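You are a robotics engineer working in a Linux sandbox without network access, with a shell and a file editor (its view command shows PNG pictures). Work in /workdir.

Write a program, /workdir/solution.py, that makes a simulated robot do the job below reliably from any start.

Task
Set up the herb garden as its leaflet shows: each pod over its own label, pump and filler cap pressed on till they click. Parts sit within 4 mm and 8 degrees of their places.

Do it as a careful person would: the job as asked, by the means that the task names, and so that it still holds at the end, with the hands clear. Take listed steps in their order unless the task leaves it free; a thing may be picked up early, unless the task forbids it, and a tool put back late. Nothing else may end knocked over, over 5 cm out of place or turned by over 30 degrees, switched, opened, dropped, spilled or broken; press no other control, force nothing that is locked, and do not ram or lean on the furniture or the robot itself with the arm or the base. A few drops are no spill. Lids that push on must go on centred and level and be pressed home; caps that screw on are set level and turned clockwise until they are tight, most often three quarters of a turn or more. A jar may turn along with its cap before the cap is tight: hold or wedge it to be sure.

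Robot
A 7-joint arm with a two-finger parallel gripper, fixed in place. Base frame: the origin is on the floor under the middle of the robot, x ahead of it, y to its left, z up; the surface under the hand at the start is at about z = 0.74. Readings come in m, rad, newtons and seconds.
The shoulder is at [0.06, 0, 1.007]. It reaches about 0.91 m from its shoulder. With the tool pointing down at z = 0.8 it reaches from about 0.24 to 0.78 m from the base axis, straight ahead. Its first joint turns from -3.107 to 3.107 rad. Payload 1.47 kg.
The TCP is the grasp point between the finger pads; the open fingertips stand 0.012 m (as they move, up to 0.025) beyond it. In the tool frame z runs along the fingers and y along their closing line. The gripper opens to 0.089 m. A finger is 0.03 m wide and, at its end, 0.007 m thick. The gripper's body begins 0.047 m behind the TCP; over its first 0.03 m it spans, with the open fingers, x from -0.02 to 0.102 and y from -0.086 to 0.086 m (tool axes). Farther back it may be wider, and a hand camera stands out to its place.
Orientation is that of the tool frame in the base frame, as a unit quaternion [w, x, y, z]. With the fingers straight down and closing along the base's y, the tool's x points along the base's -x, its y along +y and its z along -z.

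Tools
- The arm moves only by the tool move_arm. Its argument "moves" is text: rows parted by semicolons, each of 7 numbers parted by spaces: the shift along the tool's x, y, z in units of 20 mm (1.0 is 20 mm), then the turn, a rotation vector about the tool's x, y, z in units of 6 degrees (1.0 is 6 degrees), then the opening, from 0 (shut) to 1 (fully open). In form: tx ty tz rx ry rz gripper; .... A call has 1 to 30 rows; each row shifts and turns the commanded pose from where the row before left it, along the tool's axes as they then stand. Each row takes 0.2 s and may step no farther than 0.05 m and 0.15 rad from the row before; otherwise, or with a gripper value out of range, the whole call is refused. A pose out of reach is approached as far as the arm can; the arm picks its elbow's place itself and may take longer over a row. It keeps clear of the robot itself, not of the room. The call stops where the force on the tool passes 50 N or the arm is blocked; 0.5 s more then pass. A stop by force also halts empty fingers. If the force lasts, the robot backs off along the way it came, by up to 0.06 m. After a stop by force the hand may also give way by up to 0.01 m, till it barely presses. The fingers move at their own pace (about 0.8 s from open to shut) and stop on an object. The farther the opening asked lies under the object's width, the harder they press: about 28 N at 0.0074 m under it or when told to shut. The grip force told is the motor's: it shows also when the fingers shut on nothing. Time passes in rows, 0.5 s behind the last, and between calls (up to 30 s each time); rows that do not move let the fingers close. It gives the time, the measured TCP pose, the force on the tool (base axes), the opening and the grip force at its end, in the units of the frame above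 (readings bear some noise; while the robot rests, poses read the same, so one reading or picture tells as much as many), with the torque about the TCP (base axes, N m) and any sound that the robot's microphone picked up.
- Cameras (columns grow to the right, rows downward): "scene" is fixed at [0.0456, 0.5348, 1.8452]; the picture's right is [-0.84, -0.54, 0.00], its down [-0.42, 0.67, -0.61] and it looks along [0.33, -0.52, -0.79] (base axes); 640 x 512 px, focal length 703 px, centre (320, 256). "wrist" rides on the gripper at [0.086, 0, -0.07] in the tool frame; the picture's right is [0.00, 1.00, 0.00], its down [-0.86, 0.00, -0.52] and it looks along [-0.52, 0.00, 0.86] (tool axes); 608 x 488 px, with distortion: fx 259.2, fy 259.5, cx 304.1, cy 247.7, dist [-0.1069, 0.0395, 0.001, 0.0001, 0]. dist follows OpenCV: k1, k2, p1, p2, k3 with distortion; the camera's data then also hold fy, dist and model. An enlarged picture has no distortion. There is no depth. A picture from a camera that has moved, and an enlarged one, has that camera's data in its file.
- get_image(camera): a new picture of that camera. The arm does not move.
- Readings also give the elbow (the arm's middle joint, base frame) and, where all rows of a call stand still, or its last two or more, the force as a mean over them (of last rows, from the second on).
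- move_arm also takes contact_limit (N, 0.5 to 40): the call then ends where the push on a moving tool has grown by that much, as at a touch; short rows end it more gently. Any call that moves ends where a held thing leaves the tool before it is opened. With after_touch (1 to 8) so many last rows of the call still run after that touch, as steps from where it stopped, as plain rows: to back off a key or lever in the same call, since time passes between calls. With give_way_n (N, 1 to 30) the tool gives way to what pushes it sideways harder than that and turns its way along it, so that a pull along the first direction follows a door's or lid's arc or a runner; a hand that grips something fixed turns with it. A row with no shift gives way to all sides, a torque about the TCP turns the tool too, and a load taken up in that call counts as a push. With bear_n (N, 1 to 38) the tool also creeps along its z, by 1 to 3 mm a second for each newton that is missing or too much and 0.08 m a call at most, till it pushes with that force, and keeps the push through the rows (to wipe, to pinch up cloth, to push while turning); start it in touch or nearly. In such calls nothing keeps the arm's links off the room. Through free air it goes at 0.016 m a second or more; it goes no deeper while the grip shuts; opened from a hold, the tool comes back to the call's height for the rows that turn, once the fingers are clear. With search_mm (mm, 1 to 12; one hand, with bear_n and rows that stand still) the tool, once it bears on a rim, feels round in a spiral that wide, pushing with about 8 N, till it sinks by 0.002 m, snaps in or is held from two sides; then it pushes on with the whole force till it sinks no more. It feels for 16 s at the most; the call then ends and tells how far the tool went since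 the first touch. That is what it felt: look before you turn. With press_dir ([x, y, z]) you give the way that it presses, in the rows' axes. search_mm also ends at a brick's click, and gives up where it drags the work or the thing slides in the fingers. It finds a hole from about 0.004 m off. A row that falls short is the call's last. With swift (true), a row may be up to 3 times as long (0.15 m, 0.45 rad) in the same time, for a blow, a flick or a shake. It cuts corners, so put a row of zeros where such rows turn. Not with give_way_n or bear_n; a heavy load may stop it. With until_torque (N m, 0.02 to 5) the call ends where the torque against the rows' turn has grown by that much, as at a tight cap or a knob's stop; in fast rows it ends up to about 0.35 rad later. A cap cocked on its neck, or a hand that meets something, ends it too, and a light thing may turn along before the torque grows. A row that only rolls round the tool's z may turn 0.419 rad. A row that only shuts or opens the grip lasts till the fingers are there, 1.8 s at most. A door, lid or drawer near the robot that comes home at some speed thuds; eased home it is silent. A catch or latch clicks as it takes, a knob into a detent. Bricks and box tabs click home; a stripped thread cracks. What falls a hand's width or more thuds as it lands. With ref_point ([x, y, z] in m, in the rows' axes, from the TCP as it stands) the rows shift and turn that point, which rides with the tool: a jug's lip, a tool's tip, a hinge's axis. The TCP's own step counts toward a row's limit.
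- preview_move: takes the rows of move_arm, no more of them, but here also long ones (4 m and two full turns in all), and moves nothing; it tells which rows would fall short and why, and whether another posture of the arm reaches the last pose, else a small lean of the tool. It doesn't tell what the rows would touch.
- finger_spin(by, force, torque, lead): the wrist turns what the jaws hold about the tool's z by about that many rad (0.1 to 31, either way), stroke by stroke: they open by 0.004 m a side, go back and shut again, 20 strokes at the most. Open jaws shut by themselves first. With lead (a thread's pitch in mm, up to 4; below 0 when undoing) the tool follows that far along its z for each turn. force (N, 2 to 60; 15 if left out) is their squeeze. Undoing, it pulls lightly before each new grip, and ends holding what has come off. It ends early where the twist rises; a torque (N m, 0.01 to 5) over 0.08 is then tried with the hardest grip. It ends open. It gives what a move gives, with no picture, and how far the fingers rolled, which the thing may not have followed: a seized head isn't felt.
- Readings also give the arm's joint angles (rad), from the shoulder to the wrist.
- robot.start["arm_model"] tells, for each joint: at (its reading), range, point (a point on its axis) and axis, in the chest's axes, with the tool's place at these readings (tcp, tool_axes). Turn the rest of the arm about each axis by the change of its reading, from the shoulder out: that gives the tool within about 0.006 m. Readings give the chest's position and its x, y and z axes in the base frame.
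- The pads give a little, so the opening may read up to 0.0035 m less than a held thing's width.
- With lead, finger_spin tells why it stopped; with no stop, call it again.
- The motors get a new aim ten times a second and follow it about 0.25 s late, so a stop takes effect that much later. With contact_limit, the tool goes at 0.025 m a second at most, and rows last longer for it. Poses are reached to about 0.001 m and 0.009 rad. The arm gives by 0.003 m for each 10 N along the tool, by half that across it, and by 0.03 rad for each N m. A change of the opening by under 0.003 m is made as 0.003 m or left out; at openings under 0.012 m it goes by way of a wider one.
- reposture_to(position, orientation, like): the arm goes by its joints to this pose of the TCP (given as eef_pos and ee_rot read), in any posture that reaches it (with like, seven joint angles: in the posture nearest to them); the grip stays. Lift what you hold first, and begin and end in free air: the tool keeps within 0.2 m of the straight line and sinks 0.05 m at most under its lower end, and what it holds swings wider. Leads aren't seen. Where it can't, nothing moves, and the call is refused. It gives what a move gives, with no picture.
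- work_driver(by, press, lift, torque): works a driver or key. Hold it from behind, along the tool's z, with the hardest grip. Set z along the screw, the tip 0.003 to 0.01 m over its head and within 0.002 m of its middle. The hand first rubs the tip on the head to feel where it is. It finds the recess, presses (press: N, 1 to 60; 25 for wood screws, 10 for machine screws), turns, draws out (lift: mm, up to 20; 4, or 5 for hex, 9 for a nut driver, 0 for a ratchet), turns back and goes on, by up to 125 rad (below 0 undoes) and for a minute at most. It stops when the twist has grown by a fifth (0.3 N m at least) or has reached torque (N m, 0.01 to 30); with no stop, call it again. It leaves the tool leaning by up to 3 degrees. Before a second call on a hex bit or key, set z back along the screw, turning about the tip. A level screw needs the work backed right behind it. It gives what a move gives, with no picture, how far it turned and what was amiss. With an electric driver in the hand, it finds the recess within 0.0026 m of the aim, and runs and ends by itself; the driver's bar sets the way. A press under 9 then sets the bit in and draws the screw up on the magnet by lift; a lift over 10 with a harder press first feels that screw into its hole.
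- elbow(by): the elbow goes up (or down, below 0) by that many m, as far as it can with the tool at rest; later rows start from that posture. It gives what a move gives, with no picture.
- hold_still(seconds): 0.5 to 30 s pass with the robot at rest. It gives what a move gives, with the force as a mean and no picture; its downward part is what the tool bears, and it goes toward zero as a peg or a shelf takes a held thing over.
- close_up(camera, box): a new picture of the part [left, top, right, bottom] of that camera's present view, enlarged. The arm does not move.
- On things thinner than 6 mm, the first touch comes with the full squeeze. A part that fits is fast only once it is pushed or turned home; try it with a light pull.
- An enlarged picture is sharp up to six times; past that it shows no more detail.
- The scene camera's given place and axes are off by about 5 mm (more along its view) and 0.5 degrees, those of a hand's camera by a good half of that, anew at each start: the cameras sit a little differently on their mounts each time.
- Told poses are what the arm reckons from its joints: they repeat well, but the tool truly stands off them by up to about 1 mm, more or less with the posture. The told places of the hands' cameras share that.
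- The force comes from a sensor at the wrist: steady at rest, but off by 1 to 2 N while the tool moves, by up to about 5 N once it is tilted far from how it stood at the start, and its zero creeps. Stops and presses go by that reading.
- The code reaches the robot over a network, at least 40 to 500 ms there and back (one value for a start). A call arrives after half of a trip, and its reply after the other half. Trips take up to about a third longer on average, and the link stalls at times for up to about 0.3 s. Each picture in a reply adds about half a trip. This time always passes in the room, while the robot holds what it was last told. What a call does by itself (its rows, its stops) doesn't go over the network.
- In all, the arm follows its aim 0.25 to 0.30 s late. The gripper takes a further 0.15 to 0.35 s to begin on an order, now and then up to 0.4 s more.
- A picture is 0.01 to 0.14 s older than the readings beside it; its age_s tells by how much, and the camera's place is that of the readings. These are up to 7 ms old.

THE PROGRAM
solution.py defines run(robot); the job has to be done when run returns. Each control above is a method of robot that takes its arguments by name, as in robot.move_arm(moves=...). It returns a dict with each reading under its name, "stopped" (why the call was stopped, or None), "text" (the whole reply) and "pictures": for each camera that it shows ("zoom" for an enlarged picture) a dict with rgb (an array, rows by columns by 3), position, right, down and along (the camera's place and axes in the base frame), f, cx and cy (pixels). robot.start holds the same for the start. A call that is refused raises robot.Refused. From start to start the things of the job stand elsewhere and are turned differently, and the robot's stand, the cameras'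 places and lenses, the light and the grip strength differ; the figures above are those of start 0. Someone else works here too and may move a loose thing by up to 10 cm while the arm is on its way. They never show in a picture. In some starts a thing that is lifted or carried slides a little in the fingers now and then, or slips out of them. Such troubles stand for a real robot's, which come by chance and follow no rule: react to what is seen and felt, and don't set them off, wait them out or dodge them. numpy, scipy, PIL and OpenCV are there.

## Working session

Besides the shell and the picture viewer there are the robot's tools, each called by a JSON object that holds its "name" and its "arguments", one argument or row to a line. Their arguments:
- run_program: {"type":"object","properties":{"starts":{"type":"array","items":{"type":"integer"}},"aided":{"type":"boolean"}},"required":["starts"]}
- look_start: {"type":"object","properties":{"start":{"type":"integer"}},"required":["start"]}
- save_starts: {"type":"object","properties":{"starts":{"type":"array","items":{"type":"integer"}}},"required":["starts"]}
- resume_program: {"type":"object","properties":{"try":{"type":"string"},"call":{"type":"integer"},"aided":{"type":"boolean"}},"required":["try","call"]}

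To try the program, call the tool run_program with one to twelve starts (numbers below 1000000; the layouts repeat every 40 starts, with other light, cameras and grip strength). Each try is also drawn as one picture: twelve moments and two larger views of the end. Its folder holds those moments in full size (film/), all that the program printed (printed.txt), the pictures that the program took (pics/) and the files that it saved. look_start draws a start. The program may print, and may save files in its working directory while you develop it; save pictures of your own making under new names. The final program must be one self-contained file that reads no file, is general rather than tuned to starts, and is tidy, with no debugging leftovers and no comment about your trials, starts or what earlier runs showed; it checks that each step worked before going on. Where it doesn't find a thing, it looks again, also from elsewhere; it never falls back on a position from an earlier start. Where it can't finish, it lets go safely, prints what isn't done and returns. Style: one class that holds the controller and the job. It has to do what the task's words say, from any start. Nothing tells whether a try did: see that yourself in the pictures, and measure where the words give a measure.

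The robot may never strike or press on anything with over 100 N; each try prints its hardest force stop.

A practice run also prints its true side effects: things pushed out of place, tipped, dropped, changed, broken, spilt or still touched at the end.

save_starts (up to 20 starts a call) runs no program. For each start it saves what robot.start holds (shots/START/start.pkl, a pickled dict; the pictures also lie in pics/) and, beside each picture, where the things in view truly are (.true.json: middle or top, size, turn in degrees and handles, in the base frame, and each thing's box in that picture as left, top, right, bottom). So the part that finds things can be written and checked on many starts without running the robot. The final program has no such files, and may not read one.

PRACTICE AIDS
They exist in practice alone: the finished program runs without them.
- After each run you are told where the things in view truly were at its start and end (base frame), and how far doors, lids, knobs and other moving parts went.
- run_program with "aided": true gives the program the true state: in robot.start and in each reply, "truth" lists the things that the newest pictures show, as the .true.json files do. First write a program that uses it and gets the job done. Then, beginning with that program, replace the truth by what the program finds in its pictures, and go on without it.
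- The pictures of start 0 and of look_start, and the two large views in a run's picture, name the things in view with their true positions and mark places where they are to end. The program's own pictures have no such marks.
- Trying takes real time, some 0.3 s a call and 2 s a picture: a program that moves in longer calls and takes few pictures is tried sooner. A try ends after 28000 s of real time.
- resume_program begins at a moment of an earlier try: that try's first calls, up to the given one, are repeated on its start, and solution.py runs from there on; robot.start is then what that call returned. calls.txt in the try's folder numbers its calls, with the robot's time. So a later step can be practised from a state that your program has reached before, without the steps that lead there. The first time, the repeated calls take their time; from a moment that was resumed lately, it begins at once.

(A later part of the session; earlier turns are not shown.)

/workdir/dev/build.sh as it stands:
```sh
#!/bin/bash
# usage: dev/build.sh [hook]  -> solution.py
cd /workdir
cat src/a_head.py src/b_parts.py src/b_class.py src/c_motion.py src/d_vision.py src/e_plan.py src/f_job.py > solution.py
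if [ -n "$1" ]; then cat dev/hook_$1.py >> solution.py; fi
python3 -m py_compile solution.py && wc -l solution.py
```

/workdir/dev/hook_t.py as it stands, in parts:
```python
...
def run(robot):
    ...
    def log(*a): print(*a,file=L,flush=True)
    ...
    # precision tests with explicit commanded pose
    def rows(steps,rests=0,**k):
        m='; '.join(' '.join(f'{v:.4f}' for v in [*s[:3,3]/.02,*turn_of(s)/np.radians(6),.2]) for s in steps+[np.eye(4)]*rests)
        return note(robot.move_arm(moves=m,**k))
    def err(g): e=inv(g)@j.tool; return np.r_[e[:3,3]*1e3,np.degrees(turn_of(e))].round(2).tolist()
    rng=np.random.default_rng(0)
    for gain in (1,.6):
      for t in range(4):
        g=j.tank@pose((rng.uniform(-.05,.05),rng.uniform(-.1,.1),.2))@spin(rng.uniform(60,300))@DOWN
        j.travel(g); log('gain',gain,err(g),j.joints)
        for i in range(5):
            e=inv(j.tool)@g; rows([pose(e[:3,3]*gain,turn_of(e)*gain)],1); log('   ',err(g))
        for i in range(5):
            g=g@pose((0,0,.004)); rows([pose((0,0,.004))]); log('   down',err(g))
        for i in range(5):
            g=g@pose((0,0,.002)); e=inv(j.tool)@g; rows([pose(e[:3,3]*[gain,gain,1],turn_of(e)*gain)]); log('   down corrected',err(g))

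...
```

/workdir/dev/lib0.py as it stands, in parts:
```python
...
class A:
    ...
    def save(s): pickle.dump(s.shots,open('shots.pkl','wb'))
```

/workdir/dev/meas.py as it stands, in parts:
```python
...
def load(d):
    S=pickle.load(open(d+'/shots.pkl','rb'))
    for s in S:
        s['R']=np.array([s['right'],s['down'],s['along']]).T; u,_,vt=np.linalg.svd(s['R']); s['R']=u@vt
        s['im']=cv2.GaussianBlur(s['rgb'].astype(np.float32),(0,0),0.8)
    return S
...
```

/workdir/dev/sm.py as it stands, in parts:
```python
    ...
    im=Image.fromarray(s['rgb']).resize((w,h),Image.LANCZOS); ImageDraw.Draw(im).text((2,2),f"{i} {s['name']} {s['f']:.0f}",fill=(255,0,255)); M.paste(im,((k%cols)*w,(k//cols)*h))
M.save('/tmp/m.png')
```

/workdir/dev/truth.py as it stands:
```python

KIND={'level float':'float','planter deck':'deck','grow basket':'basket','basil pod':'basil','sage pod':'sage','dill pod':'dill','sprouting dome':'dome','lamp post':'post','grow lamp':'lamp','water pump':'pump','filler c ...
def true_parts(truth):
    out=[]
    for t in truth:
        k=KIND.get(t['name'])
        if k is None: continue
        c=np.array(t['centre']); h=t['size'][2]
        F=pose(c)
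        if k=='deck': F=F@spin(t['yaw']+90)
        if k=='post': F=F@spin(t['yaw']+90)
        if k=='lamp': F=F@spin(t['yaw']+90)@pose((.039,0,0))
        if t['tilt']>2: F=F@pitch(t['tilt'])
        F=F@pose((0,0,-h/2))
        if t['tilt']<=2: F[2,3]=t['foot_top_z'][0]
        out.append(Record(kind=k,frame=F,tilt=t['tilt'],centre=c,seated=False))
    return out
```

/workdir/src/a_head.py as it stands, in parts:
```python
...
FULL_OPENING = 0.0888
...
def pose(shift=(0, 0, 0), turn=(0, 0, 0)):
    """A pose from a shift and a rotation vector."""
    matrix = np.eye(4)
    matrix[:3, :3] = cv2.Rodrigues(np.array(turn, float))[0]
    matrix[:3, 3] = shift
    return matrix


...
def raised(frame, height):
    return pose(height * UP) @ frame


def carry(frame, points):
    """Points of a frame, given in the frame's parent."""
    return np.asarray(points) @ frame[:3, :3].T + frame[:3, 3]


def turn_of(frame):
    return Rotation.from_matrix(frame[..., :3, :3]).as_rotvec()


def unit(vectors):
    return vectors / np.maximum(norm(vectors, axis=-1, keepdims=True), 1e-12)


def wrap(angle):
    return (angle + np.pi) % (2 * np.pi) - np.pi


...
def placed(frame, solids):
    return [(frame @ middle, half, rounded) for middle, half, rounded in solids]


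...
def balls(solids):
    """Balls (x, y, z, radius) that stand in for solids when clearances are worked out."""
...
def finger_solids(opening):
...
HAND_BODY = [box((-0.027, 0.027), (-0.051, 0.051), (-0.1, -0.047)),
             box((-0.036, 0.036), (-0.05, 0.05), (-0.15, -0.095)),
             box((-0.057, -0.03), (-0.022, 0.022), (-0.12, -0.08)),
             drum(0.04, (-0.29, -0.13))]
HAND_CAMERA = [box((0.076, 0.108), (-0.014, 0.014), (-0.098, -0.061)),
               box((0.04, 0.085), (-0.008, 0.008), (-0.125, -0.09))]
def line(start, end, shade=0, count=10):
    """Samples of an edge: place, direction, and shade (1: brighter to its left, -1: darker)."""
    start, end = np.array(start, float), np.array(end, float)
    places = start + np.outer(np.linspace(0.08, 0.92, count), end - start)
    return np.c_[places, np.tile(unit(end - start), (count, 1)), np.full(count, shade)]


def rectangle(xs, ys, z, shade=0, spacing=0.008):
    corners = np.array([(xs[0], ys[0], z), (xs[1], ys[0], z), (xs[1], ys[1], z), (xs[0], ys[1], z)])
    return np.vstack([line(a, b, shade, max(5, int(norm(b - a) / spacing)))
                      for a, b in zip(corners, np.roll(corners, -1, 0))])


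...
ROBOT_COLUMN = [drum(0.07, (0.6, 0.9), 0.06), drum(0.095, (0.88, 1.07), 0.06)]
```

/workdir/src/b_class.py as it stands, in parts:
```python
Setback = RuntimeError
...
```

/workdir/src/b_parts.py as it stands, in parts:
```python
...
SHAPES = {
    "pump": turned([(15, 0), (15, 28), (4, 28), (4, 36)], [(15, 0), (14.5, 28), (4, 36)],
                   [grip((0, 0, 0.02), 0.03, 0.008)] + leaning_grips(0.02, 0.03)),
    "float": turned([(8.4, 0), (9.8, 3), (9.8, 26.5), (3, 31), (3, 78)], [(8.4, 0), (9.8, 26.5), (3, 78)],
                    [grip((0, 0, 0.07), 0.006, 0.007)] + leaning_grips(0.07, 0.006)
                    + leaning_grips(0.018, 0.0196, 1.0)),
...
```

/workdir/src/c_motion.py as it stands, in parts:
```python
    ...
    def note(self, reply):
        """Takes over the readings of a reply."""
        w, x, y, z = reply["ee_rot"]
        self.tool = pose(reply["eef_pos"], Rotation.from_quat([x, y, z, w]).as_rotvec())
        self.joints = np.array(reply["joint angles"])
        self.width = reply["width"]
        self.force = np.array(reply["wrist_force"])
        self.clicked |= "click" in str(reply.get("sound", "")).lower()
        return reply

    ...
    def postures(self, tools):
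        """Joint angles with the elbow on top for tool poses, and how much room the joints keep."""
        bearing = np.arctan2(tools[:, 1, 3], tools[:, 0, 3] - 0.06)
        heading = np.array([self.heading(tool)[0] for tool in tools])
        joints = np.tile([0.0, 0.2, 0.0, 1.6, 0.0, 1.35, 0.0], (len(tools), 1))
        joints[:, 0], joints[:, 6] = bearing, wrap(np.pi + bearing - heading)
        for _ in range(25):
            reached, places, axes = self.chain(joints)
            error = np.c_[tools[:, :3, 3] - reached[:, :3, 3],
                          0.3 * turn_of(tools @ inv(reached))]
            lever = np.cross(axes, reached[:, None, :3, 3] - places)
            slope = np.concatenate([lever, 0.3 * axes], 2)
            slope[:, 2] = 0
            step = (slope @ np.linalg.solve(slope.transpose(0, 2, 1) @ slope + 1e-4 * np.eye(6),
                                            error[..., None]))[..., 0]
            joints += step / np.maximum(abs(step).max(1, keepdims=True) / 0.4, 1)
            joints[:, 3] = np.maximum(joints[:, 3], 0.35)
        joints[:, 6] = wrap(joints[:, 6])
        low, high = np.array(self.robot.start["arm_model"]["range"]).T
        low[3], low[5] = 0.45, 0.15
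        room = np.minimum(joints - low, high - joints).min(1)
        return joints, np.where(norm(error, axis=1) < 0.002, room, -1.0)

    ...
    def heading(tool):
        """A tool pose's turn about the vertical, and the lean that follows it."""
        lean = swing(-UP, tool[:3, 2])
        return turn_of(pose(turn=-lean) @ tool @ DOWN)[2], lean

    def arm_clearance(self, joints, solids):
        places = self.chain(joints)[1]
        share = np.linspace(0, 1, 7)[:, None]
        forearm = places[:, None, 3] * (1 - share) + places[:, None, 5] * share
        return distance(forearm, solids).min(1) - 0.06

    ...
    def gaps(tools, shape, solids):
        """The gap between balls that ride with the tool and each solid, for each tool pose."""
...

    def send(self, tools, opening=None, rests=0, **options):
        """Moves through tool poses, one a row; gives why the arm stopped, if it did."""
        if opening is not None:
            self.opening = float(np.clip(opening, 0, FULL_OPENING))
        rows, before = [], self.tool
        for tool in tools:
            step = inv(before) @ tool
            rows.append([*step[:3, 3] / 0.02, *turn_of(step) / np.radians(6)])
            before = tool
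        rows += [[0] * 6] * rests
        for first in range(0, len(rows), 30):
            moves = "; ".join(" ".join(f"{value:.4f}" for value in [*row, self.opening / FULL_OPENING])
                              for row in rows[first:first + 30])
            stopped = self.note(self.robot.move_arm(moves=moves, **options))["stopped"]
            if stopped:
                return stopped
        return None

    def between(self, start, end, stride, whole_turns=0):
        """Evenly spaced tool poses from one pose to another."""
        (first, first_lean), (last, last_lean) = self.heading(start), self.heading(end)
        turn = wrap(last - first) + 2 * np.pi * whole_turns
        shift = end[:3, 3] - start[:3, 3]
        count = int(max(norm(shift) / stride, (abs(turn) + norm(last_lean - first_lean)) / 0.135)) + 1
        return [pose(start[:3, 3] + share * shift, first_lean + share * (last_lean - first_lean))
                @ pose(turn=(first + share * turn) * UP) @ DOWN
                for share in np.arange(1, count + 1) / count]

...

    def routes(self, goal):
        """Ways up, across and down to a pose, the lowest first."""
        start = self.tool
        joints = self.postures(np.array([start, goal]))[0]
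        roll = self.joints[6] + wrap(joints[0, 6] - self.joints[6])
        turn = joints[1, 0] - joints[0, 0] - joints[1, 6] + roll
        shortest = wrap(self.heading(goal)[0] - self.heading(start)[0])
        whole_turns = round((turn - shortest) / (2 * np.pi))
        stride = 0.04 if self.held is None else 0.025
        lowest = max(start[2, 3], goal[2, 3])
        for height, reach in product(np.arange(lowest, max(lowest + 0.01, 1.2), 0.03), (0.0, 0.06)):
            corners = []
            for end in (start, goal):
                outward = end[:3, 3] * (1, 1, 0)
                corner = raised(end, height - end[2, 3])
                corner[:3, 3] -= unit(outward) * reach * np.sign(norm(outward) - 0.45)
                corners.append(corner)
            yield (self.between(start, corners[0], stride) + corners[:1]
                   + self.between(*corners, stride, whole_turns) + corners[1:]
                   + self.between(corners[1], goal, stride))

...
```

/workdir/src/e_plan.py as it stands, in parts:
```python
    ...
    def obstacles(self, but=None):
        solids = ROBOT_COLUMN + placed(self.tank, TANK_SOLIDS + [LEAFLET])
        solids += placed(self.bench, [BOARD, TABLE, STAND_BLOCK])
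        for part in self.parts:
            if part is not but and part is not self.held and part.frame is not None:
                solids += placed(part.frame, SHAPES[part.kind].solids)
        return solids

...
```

```bash
cd /workdir; python3 - <<'E'
s=open('/workdir/src/c_motion.py').read()
s=s.replace("low[3], low[5] = 0.45, 0.15","low[3], low[5] = 0.58, 0.15")
old=s[s.index("    def send("):s.index("    def between(")]
new='''    def send(self, tools, opening=None, rests=0, **options):
        """Moves through tool poses, one a row; gives why the arm stopped, if it did."""
        if opening is not None:
            self.opening = float(np.clip(opening, 0, FULL_OPENING))
        steps = [inv(a) @ b for a, b in zip([self.tool] + tools, tools)] + [np.eye(4)] * rests
        rows = [" ".join(f"{value:.4f}" for value in [*step[:3, 3] / 0.02, *turn_of(step) / np.radians(6),
                                                      self.opening / FULL_OPENING]) for step in steps]
        for first in range(0, len(rows), 30):
            reply = self.note(self.robot.move_arm(moves="; ".join(rows[first:first + 30]), **options))
            if reply["stopped"] or "out of reach" in reply["text"]:
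                return reply["stopped"] or "out of reach"
        return None

'''
s=s.replace(old,new)
s=s.replace('''"click" in str(reply.get("sound", "")).lower()''','''any(sound in str(reply.get("heard")) for sound in ("snap", "click"))''')
old=s[s.index("    def routes("):]
new='''    def within_reach(self, tool):
        """A pose, shifted towards the middle of the arm's range as far as it takes to reach it."""
        outward = tool[:3, 3] * (1, 1, 0)
        way = unit(outward) * np.sign(0.45 - norm(outward))
        tools = np.array([pose(way * shift) @ tool for shift in np.arange(0, 0.25, 0.015)])
        return tools[np.minimum(self.postures(tools)[1], 0.08).argmax()]

    def routes(self, goal):
        """Ways up, across and down to a pose, the lowest first."""
        start = self.tool
        joints = self.postures(np.array([start, goal]))[0]
        roll = self.joints[6] + wrap(joints[0, 6] - self.joints[6])
        turn = joints[1, 0] - joints[0, 0] - joints[1, 6] + roll
        shortest = wrap(self.heading(goal)[0] - self.heading(start)[0])
        whole_turns = round((turn - shortest) / (2 * np.pi))
        stride = 0.04 if self.held is None else 0.025
        lowest = max(start[2, 3], goal[2, 3])
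        for height in np.arange(lowest, max(lowest + 0.01, 1.25), 0.03):
            corners = [self.within_reach(raised(end, height - end[2, 3])) for end in (start, goal)]
            yield (self.between(start, corners[0], stride) + corners[:1]
                   + self.between(*corners, stride, whole_turns) + corners[1:]
                   + self.between(corners[1], goal, stride))

    def clear_route(self, goal, opening):
        """The lowest route to a pose that keeps well clear of everything."""
        solids = self.obstacles()
        shape = finger_solids(self.width) + HAND_BODY + HAND_CAMERA
        if self.held is None:
            shape += finger_solids(opening)
        else:
            shape += placed(self.in_hand, SHAPES[self.held.kind].solids)
        shape = balls(shape)
        ends = self.gaps(np.array([self.tool, goal]), shape, solids).min()
        wanted, best = min(0.02, ends - 0.001), (-np.inf, None)
        for route in self.routes(goal):
            tools = np.array(route)
            halves = tools.copy()
            halves[1:, :3, 3] = (tools[1:, :3, 3] + tools[:-1, :3, 3]) / 2
            gap = self.gaps(np.concatenate([tools, halves]), shape, solids).min()
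            if gap <= best[0]:
                continue
            joints, room = self.postures(tools)
            gap = min(gap, self.arm_clearance(joints, solids[len(ROBOT_COLUMN):]).min())
            gap -= 0.01 * (room.min() < -0.05)
            if gap > best[0]:
                best = gap, route
            if gap >= wanted:
                break
        if best[0] < min(0.002, wanted):
            raise Setback("no clear route")
        return best[1]

    def travel(self, goal, opening=None):
        opening = self.opening if opening is None else opening
        for _ in range(3):
            stopped = self.send(self.clear_route(goal, opening), opening, rests=1)
            if stopped != "out of reach":
                break
        if stopped or norm(self.tool[:3, 3] - goal[:3, 3]) > 0.01:
            raise Setback(f"the arm did not get there ({stopped})")
'''
s=s.replace(old,new)
open('/workdir/src/c_motion.py','w').write(s)
E
sed -i 's/rng.uniform(-.05,.05),rng.uniform(-.1,.1),.2/rng.uniform(-.05,.05),rng.uniform(-.05,.1),.17/' dev/hook_t.py; dev/build.sh t
```

```text
552 solution.py
```

{"name": "resume_program", "arguments": {
  "try": "013_start17",
  "call": 29
}}

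```text
start 17: the program ran to its end; ended at 216 s after 132 calls; force stops 0; side effects: none; picture: runs/015_start17/film.png
truly, at the start (base frame, m): level float middle [0.398, -0.602, 0.779], turned 149.0 degrees; planter deck middle [0.383, -0.22, 0.761], turned -90.0 degrees; grow basket middle [0.326, 0.108, 0.773], turned -88.0 degrees; basil pod middle [0.683, -0.191, 0.775], turned -171.0 degrees; sprouting dome middle [0.337, 0.031, 0.764], turned 105.0 degrees; grow basket middle [0.454, 0.09, 0.773], turned 39.0 degrees; sage pod middle [0.557, 0.015, 0.775], turned 161.0 degrees; sprouting dome middle [0.653, -0.023, 0.764], turned 76.0 degrees; grow basket middle [0.538, 0.1, 0.773], turned -90.0 degrees; dill pod middle [0.482, -0.029, 0.775], turned -121.0 degrees; sprouting dome middle [0.715, 0.114, 0.756], turned 19.0 degrees; lamp post middle [0.458, -0.42, 0.843], turned -90.0 degrees; grow lamp middle [0.617, -0.535, 0.762], turned 10.0 degrees; water pump middle [0.42, -0.402, 0.766], turned 1.0 degrees; filler cap middle [0.331, -0.589, 0.756], turned -95.0 degrees; planter tank middle [0.575, -0.22, 0.778], turned -90.0 degrees
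truly, at the end (base frame, m): level float middle [0.398, -0.602, 0.779], turned 149.0 degrees; planter deck middle [0.383, -0.22, 0.761], turned -90.0 degrees; grow basket middle [0.326, 0.108, 0.773], turned -88.0 degrees; basil pod middle [0.683, -0.191, 0.775], turned -171.0 degrees; sprouting dome middle [0.337, 0.031, 0.764], turned 105.0 degrees; grow basket middle [0.454, 0.09, 0.773], turned 39.0 degrees; sage pod middle [0.557, 0.015, 0.775], turned 161.0 degrees; sprouting dome middle [0.653, -0.023, 0.764], turned 76.0 degrees; grow basket middle [0.538, 0.1, 0.773], turned -90.0 degrees; dill pod middle [0.482, -0.029, 0.775], turned -121.0 degrees; sprouting dome middle [0.715, 0.114, 0.756], turned 19.0 degrees; lamp post middle [0.458, -0.42, 0.843], turned -90.0 degrees; grow lamp middle [0.617, -0.535, 0.762], turned 10.0 degrees; water pump middle [0.54, -0.315, 0.774], turned 166.0 degrees; filler cap middle [0.331, -0.589, 0.756], turned -95.0 degrees; planter tank middle [0.576, -0.22, 0.778], turned -90.0 degrees
['stopped', 'text', 'time_s', 'eef_pos', 'ee_rot', 'wrist_force', 'wrist_torque', 'width', 'gripper_force', 'joint angles', 'elbow', 'chest position', 'chest axes', '2.07 times; it has an f, cx and cy of its own', 'pictures', 'arm_model', 'mean force']
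```

```bash
cd /workdir; grep -A200 '^gain' runs/015_start17/log.txt | cut -c1-120
```

```text
gain 1 [-0.48, 0.81, 0.5, 0.19, 0.13, 0.2] [-0.555  0.342  0.154  1.747 -0.063  1.052  1.546]
    [0.56, -0.42, -0.5, 0.19, 0.13, -0.38]
    [-0.29, -0.11, -0.5, -0.31, -0.36, 0.2]
    [0.64, 0.08, -0.1, 0.19, 0.13, 0.2]
    [-1.01, -0.06, 0.2, -0.2, 0.28, -0.38]
    [0.25, -0.1, 0.1, 0.2, -0.28, 0.1]
   down [0.6, -0.01, 0.3, 0.2, -0.28, 0.1]
   down [0.53, -0.2, 0.1, 0.2, -0.28, 0.1]
   down [0.5, -0.29, 0.4, 0.2, -0.28, 0.1]
   down [0.52, -0.52, 0.5, 0.2, -0.28, 0.1]
   down [0.15, -0.38, 0.4, 0.17, -0.44, 0.1]
   down corrected [0.27, 0.54, -0.8, 0.12, 0.23, 0.2]
   down corrected [0.16, -0.92, -0.1, -0.13, 0.19, -0.38]
   down corrected [-0.3, 0.43, 0.5, -0.38, -0.26, 0.2]
   down corrected [0.17, 0.25, -0.4, 0.28, 0.2, 0.04]
   down corrected [-0.22, 0.08, 0.1, 0.29, -0.22, 0.2]
gain 1 [-0.61, 0.05, -0.2, -0.01, 0.16, -0.34] [-0.81   0.077  0.499  2.108 -0.042  0.967 -2.023]
    [-0.61, 0.05, -0.2, -0.01, 0.16, 0.14]
    [0.8, -0.53, 0.9, 0.2, -0.47, 0.14]
    [-0.03, 0.25, -0.4, -0.01, 0.16, -0.34]
    [0.05, 0.36, -0.4, 0.07, 0.09, 0.14]
    [-0.22, -0.49, 0.6, 0.07, 0.09, 0.14]
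   down [0.13, -0.13, 0.9, 0.07, 0.09, 0.14]
   down [-0.08, -0.07, 0.9, 0.07, 0.09, 0.14]
   down [-0.18, -0.08, 0.1, 0.07, 0.09, 0.14]
   down [0.26, -0.32, 0.6, 0.07, 0.09, 0.14]
   down [-0.1, 0.03, 0.2, 0.07, 0.09, 0.14]
   down corrected [-0.11, 0.13, 0.6, 0.07, 0.09, 0.14]
   down corrected [-0.05, -0.26, -0.1, -0.4, -0.11, -0.34]
   down corrected [0.08, 0.16, -0.3, 0.19, -0.31, 0.14]
   down corrected [-0.13, -0.38, 0.3, -0.01, 0.16, 0.14]
   down corrected [-0.03, -0.36, 0.7, -0.0, -0.0, -0.34]
gain 1 [0.62, 0.14, -0.9, 0.22, 0.14, 0.26] [-0.607  0.271  0.33   1.859 -0.096  1.03  -0.417]
    [-0.56, -0.08, -0.2, -0.0, -0.0, -0.08]
    [-0.46, -0.06, -0.2, -0.0, -0.0, -0.08]
    [0.61, 0.75, -0.2, -0.0, -0.0, -0.08]
    [-0.12, -0.81, 0.7, -0.0, -0.0, -0.08]
    [0.6, 0.24, 0.0, -0.1, -0.12, 0.03]
   down [-0.07, 0.01, 0.6, -0.09, -0.24, 0.03]
   down [0.29, 0.28, 0.0, -0.1, -0.12, 0.03]
   down [0.57, 0.43, 0.1, -0.1, -0.12, 0.03]
   down [0.01, 0.13, 0.3, -0.1, -0.12, 0.03]
   down [0.08, 0.34, 0.4, -0.22, -0.14, 0.03]
   down corrected [0.25, 0.48, -0.4, -0.1, -0.12, 0.03]
   down corrected [-0.02, -0.79, -0.1, 0.33, 0.15, 0.03]
   down corrected [-0.59, 0.12, 0.6, -0.1, -0.12, 0.03]
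   down corrected [0.53, 0.63, -0.3, -0.1, -0.12, 0.03]
   down corrected [0.02, -0.99, -0.4, -0.1, -0.12, 0.03]
gain 1 [0.46, -0.36, 0.2, 0.17, -0.3, -0.27] [-0.326  0.344  0.066  1.742 -0.021  1.052  1.826]
    [-0.28, 0.16, 0.3, 0.17, -0.3, -0.01]
    [0.21, 0.01, -1.0, -0.07, 0.35, -0.01]
    [0.32, -0.4, 0.5, -0.3, -0.17, 0.09]
    [-0.49, 0.4, 0.7, 0.3, 0.17, -0.01]
    [0.32, -0.4, -0.4, -0.14, -0.21, -0.01]
   down [0.47, -0.14, -0.4, -0.3, -0.17, -0.01]
   down [0.53, 0.17, -0.7, -0.3, -0.17, -0.01]
   down [0.47, -0.14, -0.6, -0.3, -0.17, -0.01]
   down [0.39, 0.13, -0.5, -0.3, -0.17, -0.01]
   down [0.29, -0.04, -0.5, -0.3, -0.17, -0.01]
   down corrected [-0.02, 0.02, -0.4, 0.4, 0.23, -0.01]
   down corrected [-0.1, 0.07, -0.1, -0.14, -0.21, -0.01]
   down corrected [-0.27, 0.39, 0.3, -0.3, -0.17, -0.01]
   down corrected [0.61, -0.91, 0.2, 0.3, 0.17, -0.01]
   down corrected [-0.78, 0.9, -0.5, -0.17, 0.3, -0.01]
gain 0.6 [-1.89, -0.2, -0.1, -0.0, 0.26, 0.35] [-0.843  0.506  0.478  1.559 -0.244  1.136 -1.269]
    [-0.33, 0.3, 0.5, -0.0, 0.26, 0.35]
    [-0.04, -0.51, 0.6, -0.2, -0.36, -0.06]
    [0.26, 0.26, -0.4, -0.0, 0.26, -0.06]
    [0.2, 0.18, -0.3, -0.0, 0.26, -0.06]
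    [0.07, -0.71, -0.1, -0.2, -0.36, -0.16]
   down [0.16, -0.4, 0.0, -0.2, -0.36, -0.16]
   down [0.1, -0.49, 0.5, -0.1, -0.31, -0.06]
   down [0.27, -0.24, 0.7, -0.1, -0.31, -0.06]
   down [0.05, -0.21, -0.2, -0.2, -0.36, -0.06]
   down [0.32, -0.52, 0.7, -0.1, -0.31, -0.06]
   down corrected [-0.78, 0.0, -0.7, -0.2, -0.36, -0.06]
   down corrected [-0.19, -0.04, 0.6, -0.0, 0.26, -0.16]
   down corrected [-0.36, -0.28, -0.5, -0.0, 0.26, 0.45]
   down corrected [0.08, 0.87, -0.4, 0.51, 0.01, -0.16]
   down corrected [0.54, -0.55, 0.3, -0.25, -0.26, -0.06]
gain 0.6 [-0.49, 0.7, -0.5, 0.09, 0.24, 0.08] [-0.73   0.117  0.447  2.059 -0.056  0.976 -0.424]
    [0.5, -0.34, -0.3, 0.37, -0.31, 0.19]
    [0.17, -0.2, 0.6, 0.1, 0.12, 0.19]
    [-0.01, 0.28, -0.6, -0.34, -0.03, -0.26]
    [0.07, 0.39, 0.9, 0.21, 0.25, 0.31]
    [0.19, -0.3, -0.6, -0.34, -0.03, -0.38]
   down [0.11, -0.41, -0.6, -0.33, -0.14, -0.26]
   down [0.24, -0.59, 0.0, -0.33, -0.14, -0.26]
   down [0.47, -0.14, -0.2, -0.34, -0.03, -0.26]
   down [0.37, -0.16, 0.3, -0.33, -0.14, -0.26]
   down [0.06, -0.72, -0.1, -0.33, -0.14, -0.26]
   down corrected [-0.51, 0.19, 0.2, 0.22, 0.13, -0.26]
   down corrected [0.25, -0.08, 0.3, 0.22, 0.13, 0.19]
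   down corrected [0.15, -0.1, -0.7, -0.33, -0.14, 0.19]
   down corrected [-0.03, -0.23, -0.3, 0.1, 0.12, -0.26]
   down corrected [-0.08, 0.06, 0.9, -0.22, -0.13, 0.08]
gain 0.6 [-0.05, -0.12, -0.4, -0.07, -0.32, 0.05] [-0.642  0.222  0.25   1.916 -0.059  1.012  1.609]
    [0.27, -0.15, -0.4, -0.03, -0.16, 0.05]
    [0.27, -0.15, -0.4, -0.0, 0.0, 0.05]
    [0.27, -0.15, -0.4, -0.03, -0.16, 0.05]
    [-0.86, 0.01, 0.5, -0.03, -0.16, 0.05]
    [0.08, -0.07, 0.7, 0.0, 0.41, -0.36]
   down [0.23, -0.24, 0.1, 0.0, 0.41, -0.36]
   down [0.12, 0.02, 0.8, 0.0, 0.41, -0.36]
   down [-0.03, -0.34, 0.7, 0.0, 0.41, -0.36]
   down [-0.26, -0.36, -0.1, 0.0, 0.41, -0.36]
   down [0.03, 0.06, 0.6, 0.0, 0.41, -0.36]
   down corrected [0.21, -0.01, -0.6, -0.03, -0.16, 0.05]
   down corrected [0.15, -0.42, 0.4, -0.03, -0.16, 0.05]
   down corrected [-0.06, 0.87, -0.4, 0.0, 0.41, 0.05]
   down corrected [-0.13, -0.3, -0.7, -0.03, -0.16, 0.05]
   down corrected [0.06, -0.38, 0.4, -0.1, -0.06, 0.05]
gain 0.6 [-0.34, -0.61, 0.8, -0.22, -0.07, -0.31] [-0.747  0.126  0.408  2.051 -0.063  0.974 -0.927]
    [-0.34, -0.61, 0.8, -0.22, -0.07, -0.31]
    [0.54, -0.12, -0.6, 0.21, -0.29, 0.16]
    [-0.42, 0.55, -0.3, -0.25, 0.04, 0.16]
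    [0.38, -0.23, -0.4, -0.25, 0.04, 0.16]
    [0.26, -0.07, 0.4, 0.44, 0.14, -0.31]
   down [0.28, 0.07, -0.4, 0.44, 0.14, -0.31]
   down [-0.47, 0.27, 0.2, 0.44, 0.14, -0.31]
   down [-0.83, 0.26, 0.4, 0.44, 0.14, -0.31]
   down [-0.55, 0.21, 0.4, 0.44, 0.14, -0.31]
   down [-0.45, 0.41, 0.3, 0.44, 0.14, -0.31]
   down corrected [0.43, -0.31, 0.0, -0.22, -0.07, 0.16]
   down corrected [-0.53, 0.35, 0.1, -0.11, -0.03, 0.16]
   down corrected [0.51, -0.26, 0.4, -0.11, -0.03, 0.16]
   down corrected [-0.73, 0.46, -0.8, 0.22, 0.43, -0.31]
   down corrected [0.28, 0.07, 0.3, 0.32, -0.26, 0.16]
```

```bash
cd /workdir
cat > dev/data.py <<'E'
import pickle,glob
def survey(n): return pickle.load(open((glob.glob(f'/workdir/runs/01[01]_start{n}/survey.pkl')+glob.glob(f'/workdir/runs/009_start{n}/survey.pkl'))[0],'rb'))
E
cat > /tmp/col.py <<'E'
import sys; sys.path.insert(0,'/workdir/dev')
from data import *
exec(open('/workdir/src/a_head.py').read()); exec(open('/workdir/src/b_parts.py').read()); exec(open('/workdir/dev/truth.py').read())
import matplotlib; matplotlib.use('Agg'); import matplotlib.pyplot as plt
rng=np.random.default_rng(0)
out={}
for n in range(20):
    d=survey(n); parts=true_parts(d['truth']); T=d['tank']
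    if n==0: print({k:v for k,v in d['shots'][1].items() if k!='rgb'})
    for s in d['shots'][1:]:
        R=np.array([s['right'],s['down'],s['along']]).T; im=cv2.blur(s['rgb'].astype(np.float32),(3,3))
        def col(P):
            v=(P-s['position'])@R; uv=(v[:,:2]/v[:,2:]*s['f']+[s['cx'],s['cy']]).astype(int)
            ok=(uv>2).all(1)&(uv[:,0]<605)&(uv[:,1]<(440 if 'f' not in s['name'] else 200))
            return np.log(im[uv[ok,1],uv[ok,0]]+6)
        b=col(carry(T,rng.uniform((-.25,-.37,0),(.13,.37,0),(3000,3)))); 
        if len(b)<100: continue
        ref=np.median(b,0)
        def add(k,c): out.setdefault(k,[]).append(np.c_[c,np.tile(ref,(len(c),1)),np.full(len(c),n)])
        add('board',b[:60]); add('tank',col(carry(T,rng.uniform((-.05,-.14,.06),(.05,.14,.06),(60,3)))))
        add('table',col(carry(T,rng.uniform((-.25,-.44,-.008),(.13,-.38,-.008),(30,3)))))
        for p in parts:
            if p.tilt>2: continue
            a=rng.uniform(0,6.28,20); 
            if p.kind=='deck': P=rng.uniform((.025,-.1,.006),(.045,.14,.006),(20,3))
            elif p.kind=='lamp': P=rng.uniform((-.088,-.1,.016),(-.058,.1,.016),(20,3))
            elif p.kind=='post': continue
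            else:
                pr=SHAPES[p.kind].profile; z=rng.uniform(.1,.9,20)*(pr[-1,1] if p.kind!='float' else .027); r=np.interp(z,pr[:,1],pr[:,0])*.7
                P=np.c_[r*np.cos(a),r*np.sin(a),z]
            add(p.kind,col(carry(p.frame,P)))
out={k:np.vstack(v) for k,v in out.items()}; pickle.dump(out,open('/tmp/col.pkl','wb'))
cols=dict(board='tan',table='pink',tank='silver',float='r',deck='teal',basket='k',basil='g',sage='m',dill='gold',dome='c',lamp='orange',pump='brown',cap='b')
fig,ax=plt.subplots(2,2,figsize=(16,13))
for k,v in out.items():
    v=v[rng.permutation(len(v))[:900]]
    for i,c in enumerate((v[:,:3],v[:,:3]-v[:,3:6])):
        ax[0,i].scatter(c[:,0]-c[:,1],c[:,2]-c[:,1],s=3,c=cols[k],label=k); ax[1,i].scatter(c[:,2]-c[:,0],c.mean(1),s=3,c=cols[k])
ax[0,0].legend(markerscale=4); [a.grid() for a in ax.flat]; plt.tight_layout(); plt.savefig('/tmp/m.png',dpi=85)
E
python3 /tmp/col.py
```

```text
Traceback (most recent call last):
  File "/tmp/col.py", line 4, in <module>
    import matplotlib; matplotlib.use('Agg'); import matplotlib.pyplot as plt
    ^^^^^^^^^^^^^^^^^
ModuleNotFoundError: No module named 'matplotlib'
```

```bash
cd /workdir; cat > dev/plot.py <<'E'
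import numpy as np
from PIL import Image, ImageDraw
def scatter(series,xr,yr,size=(700,600),step=.5):
    im=Image.new('RGB',size,'white'); d=ImageDraw.Draw(im)
    X=lambda x:(x-xr[0])/(xr[1]-xr[0])*size[0]; Y=lambda y:(yr[1]-y)/(yr[1]-yr[0])*size[1]
    for x in np.arange(np.ceil(xr[0]/step)*step,xr[1],step): d.line([X(x),0,X(x),size[1]],fill=(220,220,220)); d.text((X(x),size[1]-12),f'{x:.2g}',fill='black')
    for y in np.arange(np.ceil(yr[0]/step)*step,yr[1],step): d.line([0,Y(y),size[0],Y(y)],fill=(220,220,220)); d.text((0,Y(y)),f'{y:.2g}',fill='black')
    for i,(name,c,x,y) in enumerate(series):
        d.text((size[0]-60,12*i),name,fill=c)
        for a,b in zip(X(x),Y(y)): d.rectangle([a,b,a+1,b+1],fill=c)
    return im
def tile(ims,cols,out='/tmp/m.png'):
    w,h=ims[0].size; M=Image.new('RGB',(w*min(cols,len(ims)),h*((len(ims)+cols-1)//cols)))
    for k,i in enumerate(ims): M.paste(i,((k%cols)*w,(k//cols)*h))
    M.save(out)
E
python3 - <<'E'
s=open('/tmp/col.py').read()
s=s.replace("import matplotlib; matplotlib.use('Agg'); import matplotlib.pyplot as plt","from plot import *")
s=s[:s.index("cols=dict")]+'''
cols=dict(board='tan',table='pink',tank='gray',float='red',deck='teal',basket='black',basil='green',sage='magenta',dill='gold',dome='cyan',lamp='orange',pump='brown',cap='blue')
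V={k:v[rng.permutation(len(v))[:900]] for k,v in out.items()}
ims=[]
for w in (0,1):
    C={k:v[:,:3]-w*v[:,3:6] for k,v in V.items()}
    ims.append(scatter([(k,cols[k],c[:,0]-c[:,1],c[:,2]-c[:,1]) for k,c in C.items()],(-1.3,2),(-2.2,1.5)))
for w in (0,1):
    C={k:v[:,:3]-w*v[:,3:6] for k,v in V.items()}
    ims.append(scatter([(k,cols[k],c[:,2]-c[:,0],c.mean(1)-4.8*(1-w)) for k,c in C.items()],(-2.5,2),(-3,1.2)))
tile(ims,2)
'''
open('/tmp/col.py','w').write(s)
E
python3 /tmp/col.py
```

```text
{'position': array([ 0.3977, -0.4203,  1.1417]), 'right': array([-1.e+00, -2.e-03, -8.e-04]), 'down': array([-0.0021,  0.9957,  0.0927]), 'along': array([ 6.000e-04,  9.270e-02, -9.957e-01]), 'f': 416.9, 'cx': 304.2, 'cy': 371.3, 'age_s': 0.016, 'name': '0', 'tool': array([[ 1.37796790e-03, -9.99999001e-01,  3.15763493e-04,
         3.97500000e-01],
       [-9.00217737e-01, -1.37796790e-03, -4.35437857e-01,
        -3.73400000e-01],
       [ 4.35437857e-01,  3.15763493e-04, -9.00218736e-01,
         1.04100000e+00],
       [ 0.00000000e+00,  0.00000000e+00,  0.00000000e+00,
         1.00000000e+00]]), 'w': 0.0888}
```

View /tmp/m.png

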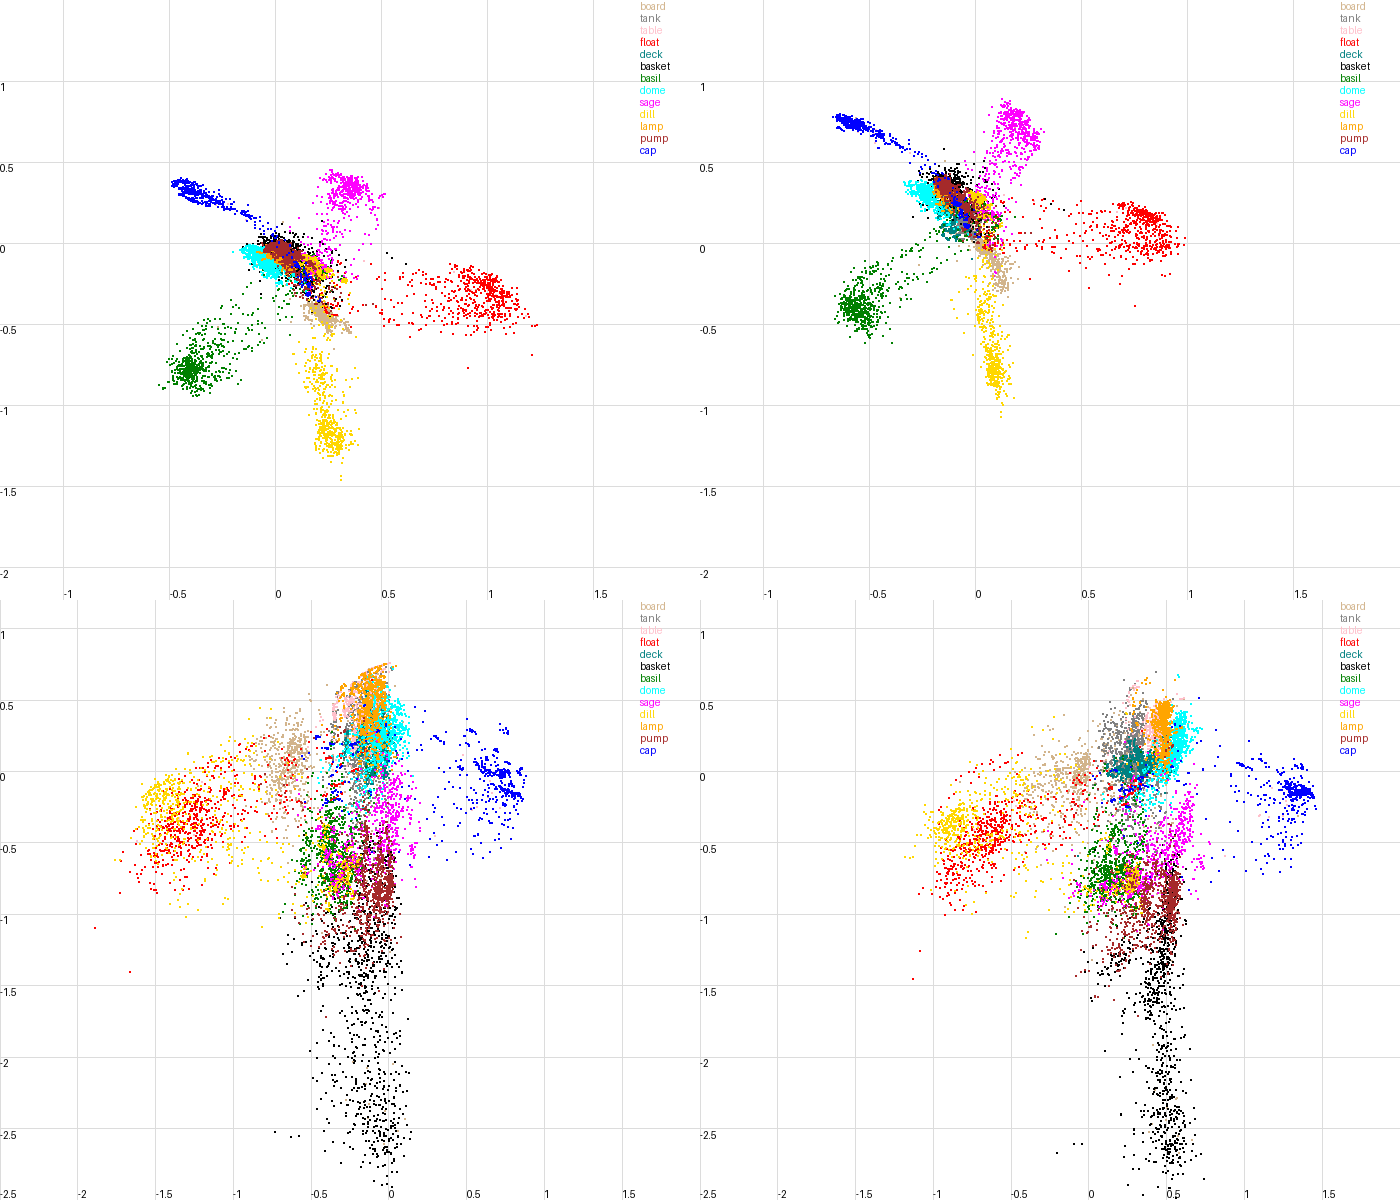

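```bash
cd /workdir; cat > /tmp/col2.py <<'E'
import sys,pickle; sys.path.insert(0,'/workdir/dev')
from plot import *
out=pickle.load(open('/tmp/col.pkl','rb')); rng=np.random.default_rng(0)
cols=dict(board='tan',table='pink',tank='gray',lamp='orange',deck='green',dome='blue',pump='black')
G=lambda c:c[:,1]-.68*c[:,0]-.32*c[:,2]
V={k:out[k][rng.permutation(len(out[k]))[:1200]] for k in cols}
ims=[scatter([(k,cols[k],c[:,0]-c[:,2],G(c)) for k,c in V.items()],(-.3,1),(-.1,.2),step=.1),
scatter([(k,cols[k],c[:,:3].mean(1),G(c)) for k,c in V.items()],(3,5.7),(-.1,.2),step=.1)]
tile(ims,2)
for n in range(20):
    print(n,' '.join(f"{k} {np.median(G(v[v[:,6]==n])):.3f}/{np.median((v[:,0]-v[:,2])[v[:,6]==n]):.2f}/{np.median(v[v[:,6]==n,:3]):.1f}" for k,v in out.items() if k in cols))
for k,v in out.items():
    c=v[:,:3]; print(k,np.percentile(c[:,0]-c[:,2],[10,30,50,70,90]).round(2),np.percentile(G(c),[10,30,50,70,90]).round(2),np.percentile(c.mean(1),[10,30,50,70,90]).round(2))
E
python3 /tmp/col2.py
```

```text
0 board -0.001/0.66/4.9 tank 0.002/0.21/4.9 table 0.004/0.19/5.1 deck 0.045/0.14/5.1 dome 0.066/0.10/5.3 lamp 0.011/0.15/5.1 pump 0.005/0.07/3.9
1 board -0.013/0.58/4.9 tank -0.014/0.15/5.0 table -0.015/0.13/5.1 deck 0.045/0.03/4.9 dome 0.058/0.02/5.1 lamp -0.008/0.09/5.1 pump -0.012/0.01/4.0
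2 board 0.008/0.60/5.0 tank 0.007/0.14/5.1 table 0.006/0.15/5.3 deck 0.055/0.06/5.1 dome 0.080/0.05/5.1 lamp 0.011/0.12/5.3 pump 0.004/0.07/4.1
3 board -0.006/0.73/5.0 tank -0.009/0.28/5.1 table -0.014/0.29/5.2 deck 0.043/0.19/5.0 dome 0.065/0.12/5.3 lamp -0.001/0.24/5.3 pump -0.016/0.18/4.1
4 board 0.007/0.63/4.9 tank 0.005/0.17/5.0 table 0.006/0.16/5.3 deck 0.060/0.09/4.9 dome 0.076/0.06/5.1 lamp 0.013/0.13/5.4 pump 0.001/0.10/4.0
5 board -0.016/0.57/5.0 tank -0.015/0.11/5.1 table -0.017/0.14/5.3 deck 0.031/0.04/5.0 dome 0.056/0.01/5.0 lamp -0.008/0.10/5.3 pump -0.031/0.14/4.1
6 board -0.005/0.71/4.8 tank -0.001/0.23/4.9 table -0.002/0.23/5.0 deck 0.051/0.14/4.8 dome 0.078/0.07/5.0 lamp 0.004/0.19/5.1 pump -0.004/0.16/3.7
7 board 0.008/0.56/5.0 tank 0.011/0.08/5.1 table 0.007/0.12/5.3 deck 0.058/0.02/5.0 dome 0.081/-0.01/5.1 lamp 0.012/0.07/5.3 pump 0.010/0.01/4.0
8 board -0.012/0.65/4.8 tank -0.009/0.19/4.9 table -0.014/0.19/5.1 deck 0.041/0.11/4.8 dome 0.062/0.07/4.9 lamp -0.004/0.15/5.1 pump -0.011/0.09/3.9
9 board 0.008/0.56/4.9 tank 0.009/0.11/4.9 table 0.005/0.15/5.1 deck 0.064/0.02/4.9 dome 0.083/-0.02/5.0 lamp 0.011/0.11/5.1 pump -0.000/0.07/3.9
10 board 0.004/0.64/5.1 tank 0.002/0.18/5.2 table 0.009/0.16/5.5 deck 0.048/0.12/5.2 dome 0.074/0.09/5.1 lamp 0.015/0.14/5.5 pump -0.008/0.15/4.4
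11 board 0.015/0.51/5.0 tank 0.017/0.04/5.1 table 0.013/0.08/5.3 deck 0.058/0.00/5.1 dome 0.087/-0.04/5.1 lamp 0.017/0.03/5.4 pump 0.009/0.02/4.1
12 board 0.044/0.51/4.9 tank 0.044/0.07/5.1 table 0.041/0.08/5.3 deck 0.088/0.05/5.2 dome 0.112/-0.02/5.1 lamp 0.049/0.03/5.3 pump 0.036/0.00/4.0
13 board -0.017/0.56/4.9 tank -0.015/0.12/4.9 table -0.018/0.13/5.1 deck 0.040/0.03/4.8 dome 0.066/-0.03/5.0 lamp -0.013/0.08/5.2 pump -0.017/0.02/3.9
14 board -0.036/0.72/5.0 tank -0.038/0.25/5.1 table -0.036/0.25/5.3 deck 0.015/0.17/5.0 dome 0.037/0.11/5.1 lamp -0.020/0.19/5.4 pump -0.044/0.17/4.0
15 board -0.021/0.63/5.1 tank -0.021/0.21/5.2 table -0.022/0.19/5.3 deck 0.024/0.15/5.3 dome 0.045/0.08/5.3 lamp -0.012/0.16/5.3 pump -0.046/0.16/4.3
16 board -0.003/0.57/5.1 tank -0.003/0.11/5.2 table -0.004/0.13/5.4 deck 0.043/0.04/5.1 dome 0.065/0.02/5.1 lamp 0.001/0.08/5.5 pump -0.009/0.06/4.1
17 board -0.062/0.82/5.0 tank -0.066/0.36/5.1 table -0.064/0.35/5.2 deck -0.017/0.27/5.0 dome 0.010/0.24/5.0 lamp -0.052/0.30/5.3 pump -0.075/0.31/4.1
18 board -0.019/0.61/4.9 tank -0.017/0.17/4.9 table -0.018/0.18/5.1 deck 0.037/0.09/4.8 dome 0.062/0.01/5.0 lamp -0.012/0.14/5.2 pump -0.021/0.07/3.9
19 board 0.015/0.50/5.0 tank 0.019/0.04/5.1 table 0.012/0.09/5.3 deck 0.062/0.00/5.1 dome 0.093/-0.05/5.1 lamp 0.018/0.04/5.4 pump 0.013/-0.00/4.1
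board [0.06 0.19 0.56 0.64 0.74] [-0.04 -0.01 -0.    0.01  0.04] [4.59 4.8  4.91 5.02 5.21]
tank [0.05 0.11 0.16 0.2  0.27] [-0.03 -0.01 -0.    0.01  0.02] [4.65 4.89 5.03 5.16 5.32]
table [0.08 0.13 0.15 0.19 0.27] [-0.03 -0.02 -0.    0.01  0.02] [5.01 5.13 5.24 5.31 5.42]
float [0.37 1.02 1.21 1.32 1.46] [-0.62 -0.58 -0.52 -0.38 -0.03] [4.23 4.39 4.51 4.64 4.89]
deck [0.01 0.04 0.07 0.13 0.18] [0.02 0.04 0.05 0.05 0.06] [4.81 4.9  5.   5.07 5.19]
basket [-0.02  0.06  0.12  0.2   0.37] [-0.08 -0.03 -0.01  0.01  0.03] [2.28 2.83 3.42 3.7  4.1 ]
basil [0.24 0.32 0.36 0.4  0.5 ] [-0.09  0.05  0.44  0.51  0.55] [3.97 4.08 4.19 4.31 4.51]
dome [-0.06  0.    0.05  0.09  0.17] [0.04 0.06 0.07 0.08 0.1 ] [4.84 5.   5.07 5.13 5.26]
sage [-0.06  0.01  0.09  0.26  0.38] [-0.37 -0.34 -0.29 -0.12 -0.07] [4.05 4.18 4.29 4.47 4.67]
dill [0.28 0.56 1.08 1.38 1.51] [-0.09 -0.04  0.13  0.18  0.22] [4.02 4.19 4.4  4.61 4.76]
lamp [0.04 0.08 0.12 0.16 0.22] [-0.02 -0.01  0.01  0.01  0.03] [5.03 5.18 5.27 5.38 5.46]
pump [-0.    0.05  0.1   0.16  0.32] [-0.05 -0.02 -0.01  0.    0.02] [3.71 3.91 4.   4.11 4.34]
cap [-0.8  -0.73 -0.64 -0.49  0.31] [-0.02  0.09  0.14  0.17  0.19] [4.54 4.66 4.79 4.85 5.03]
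```

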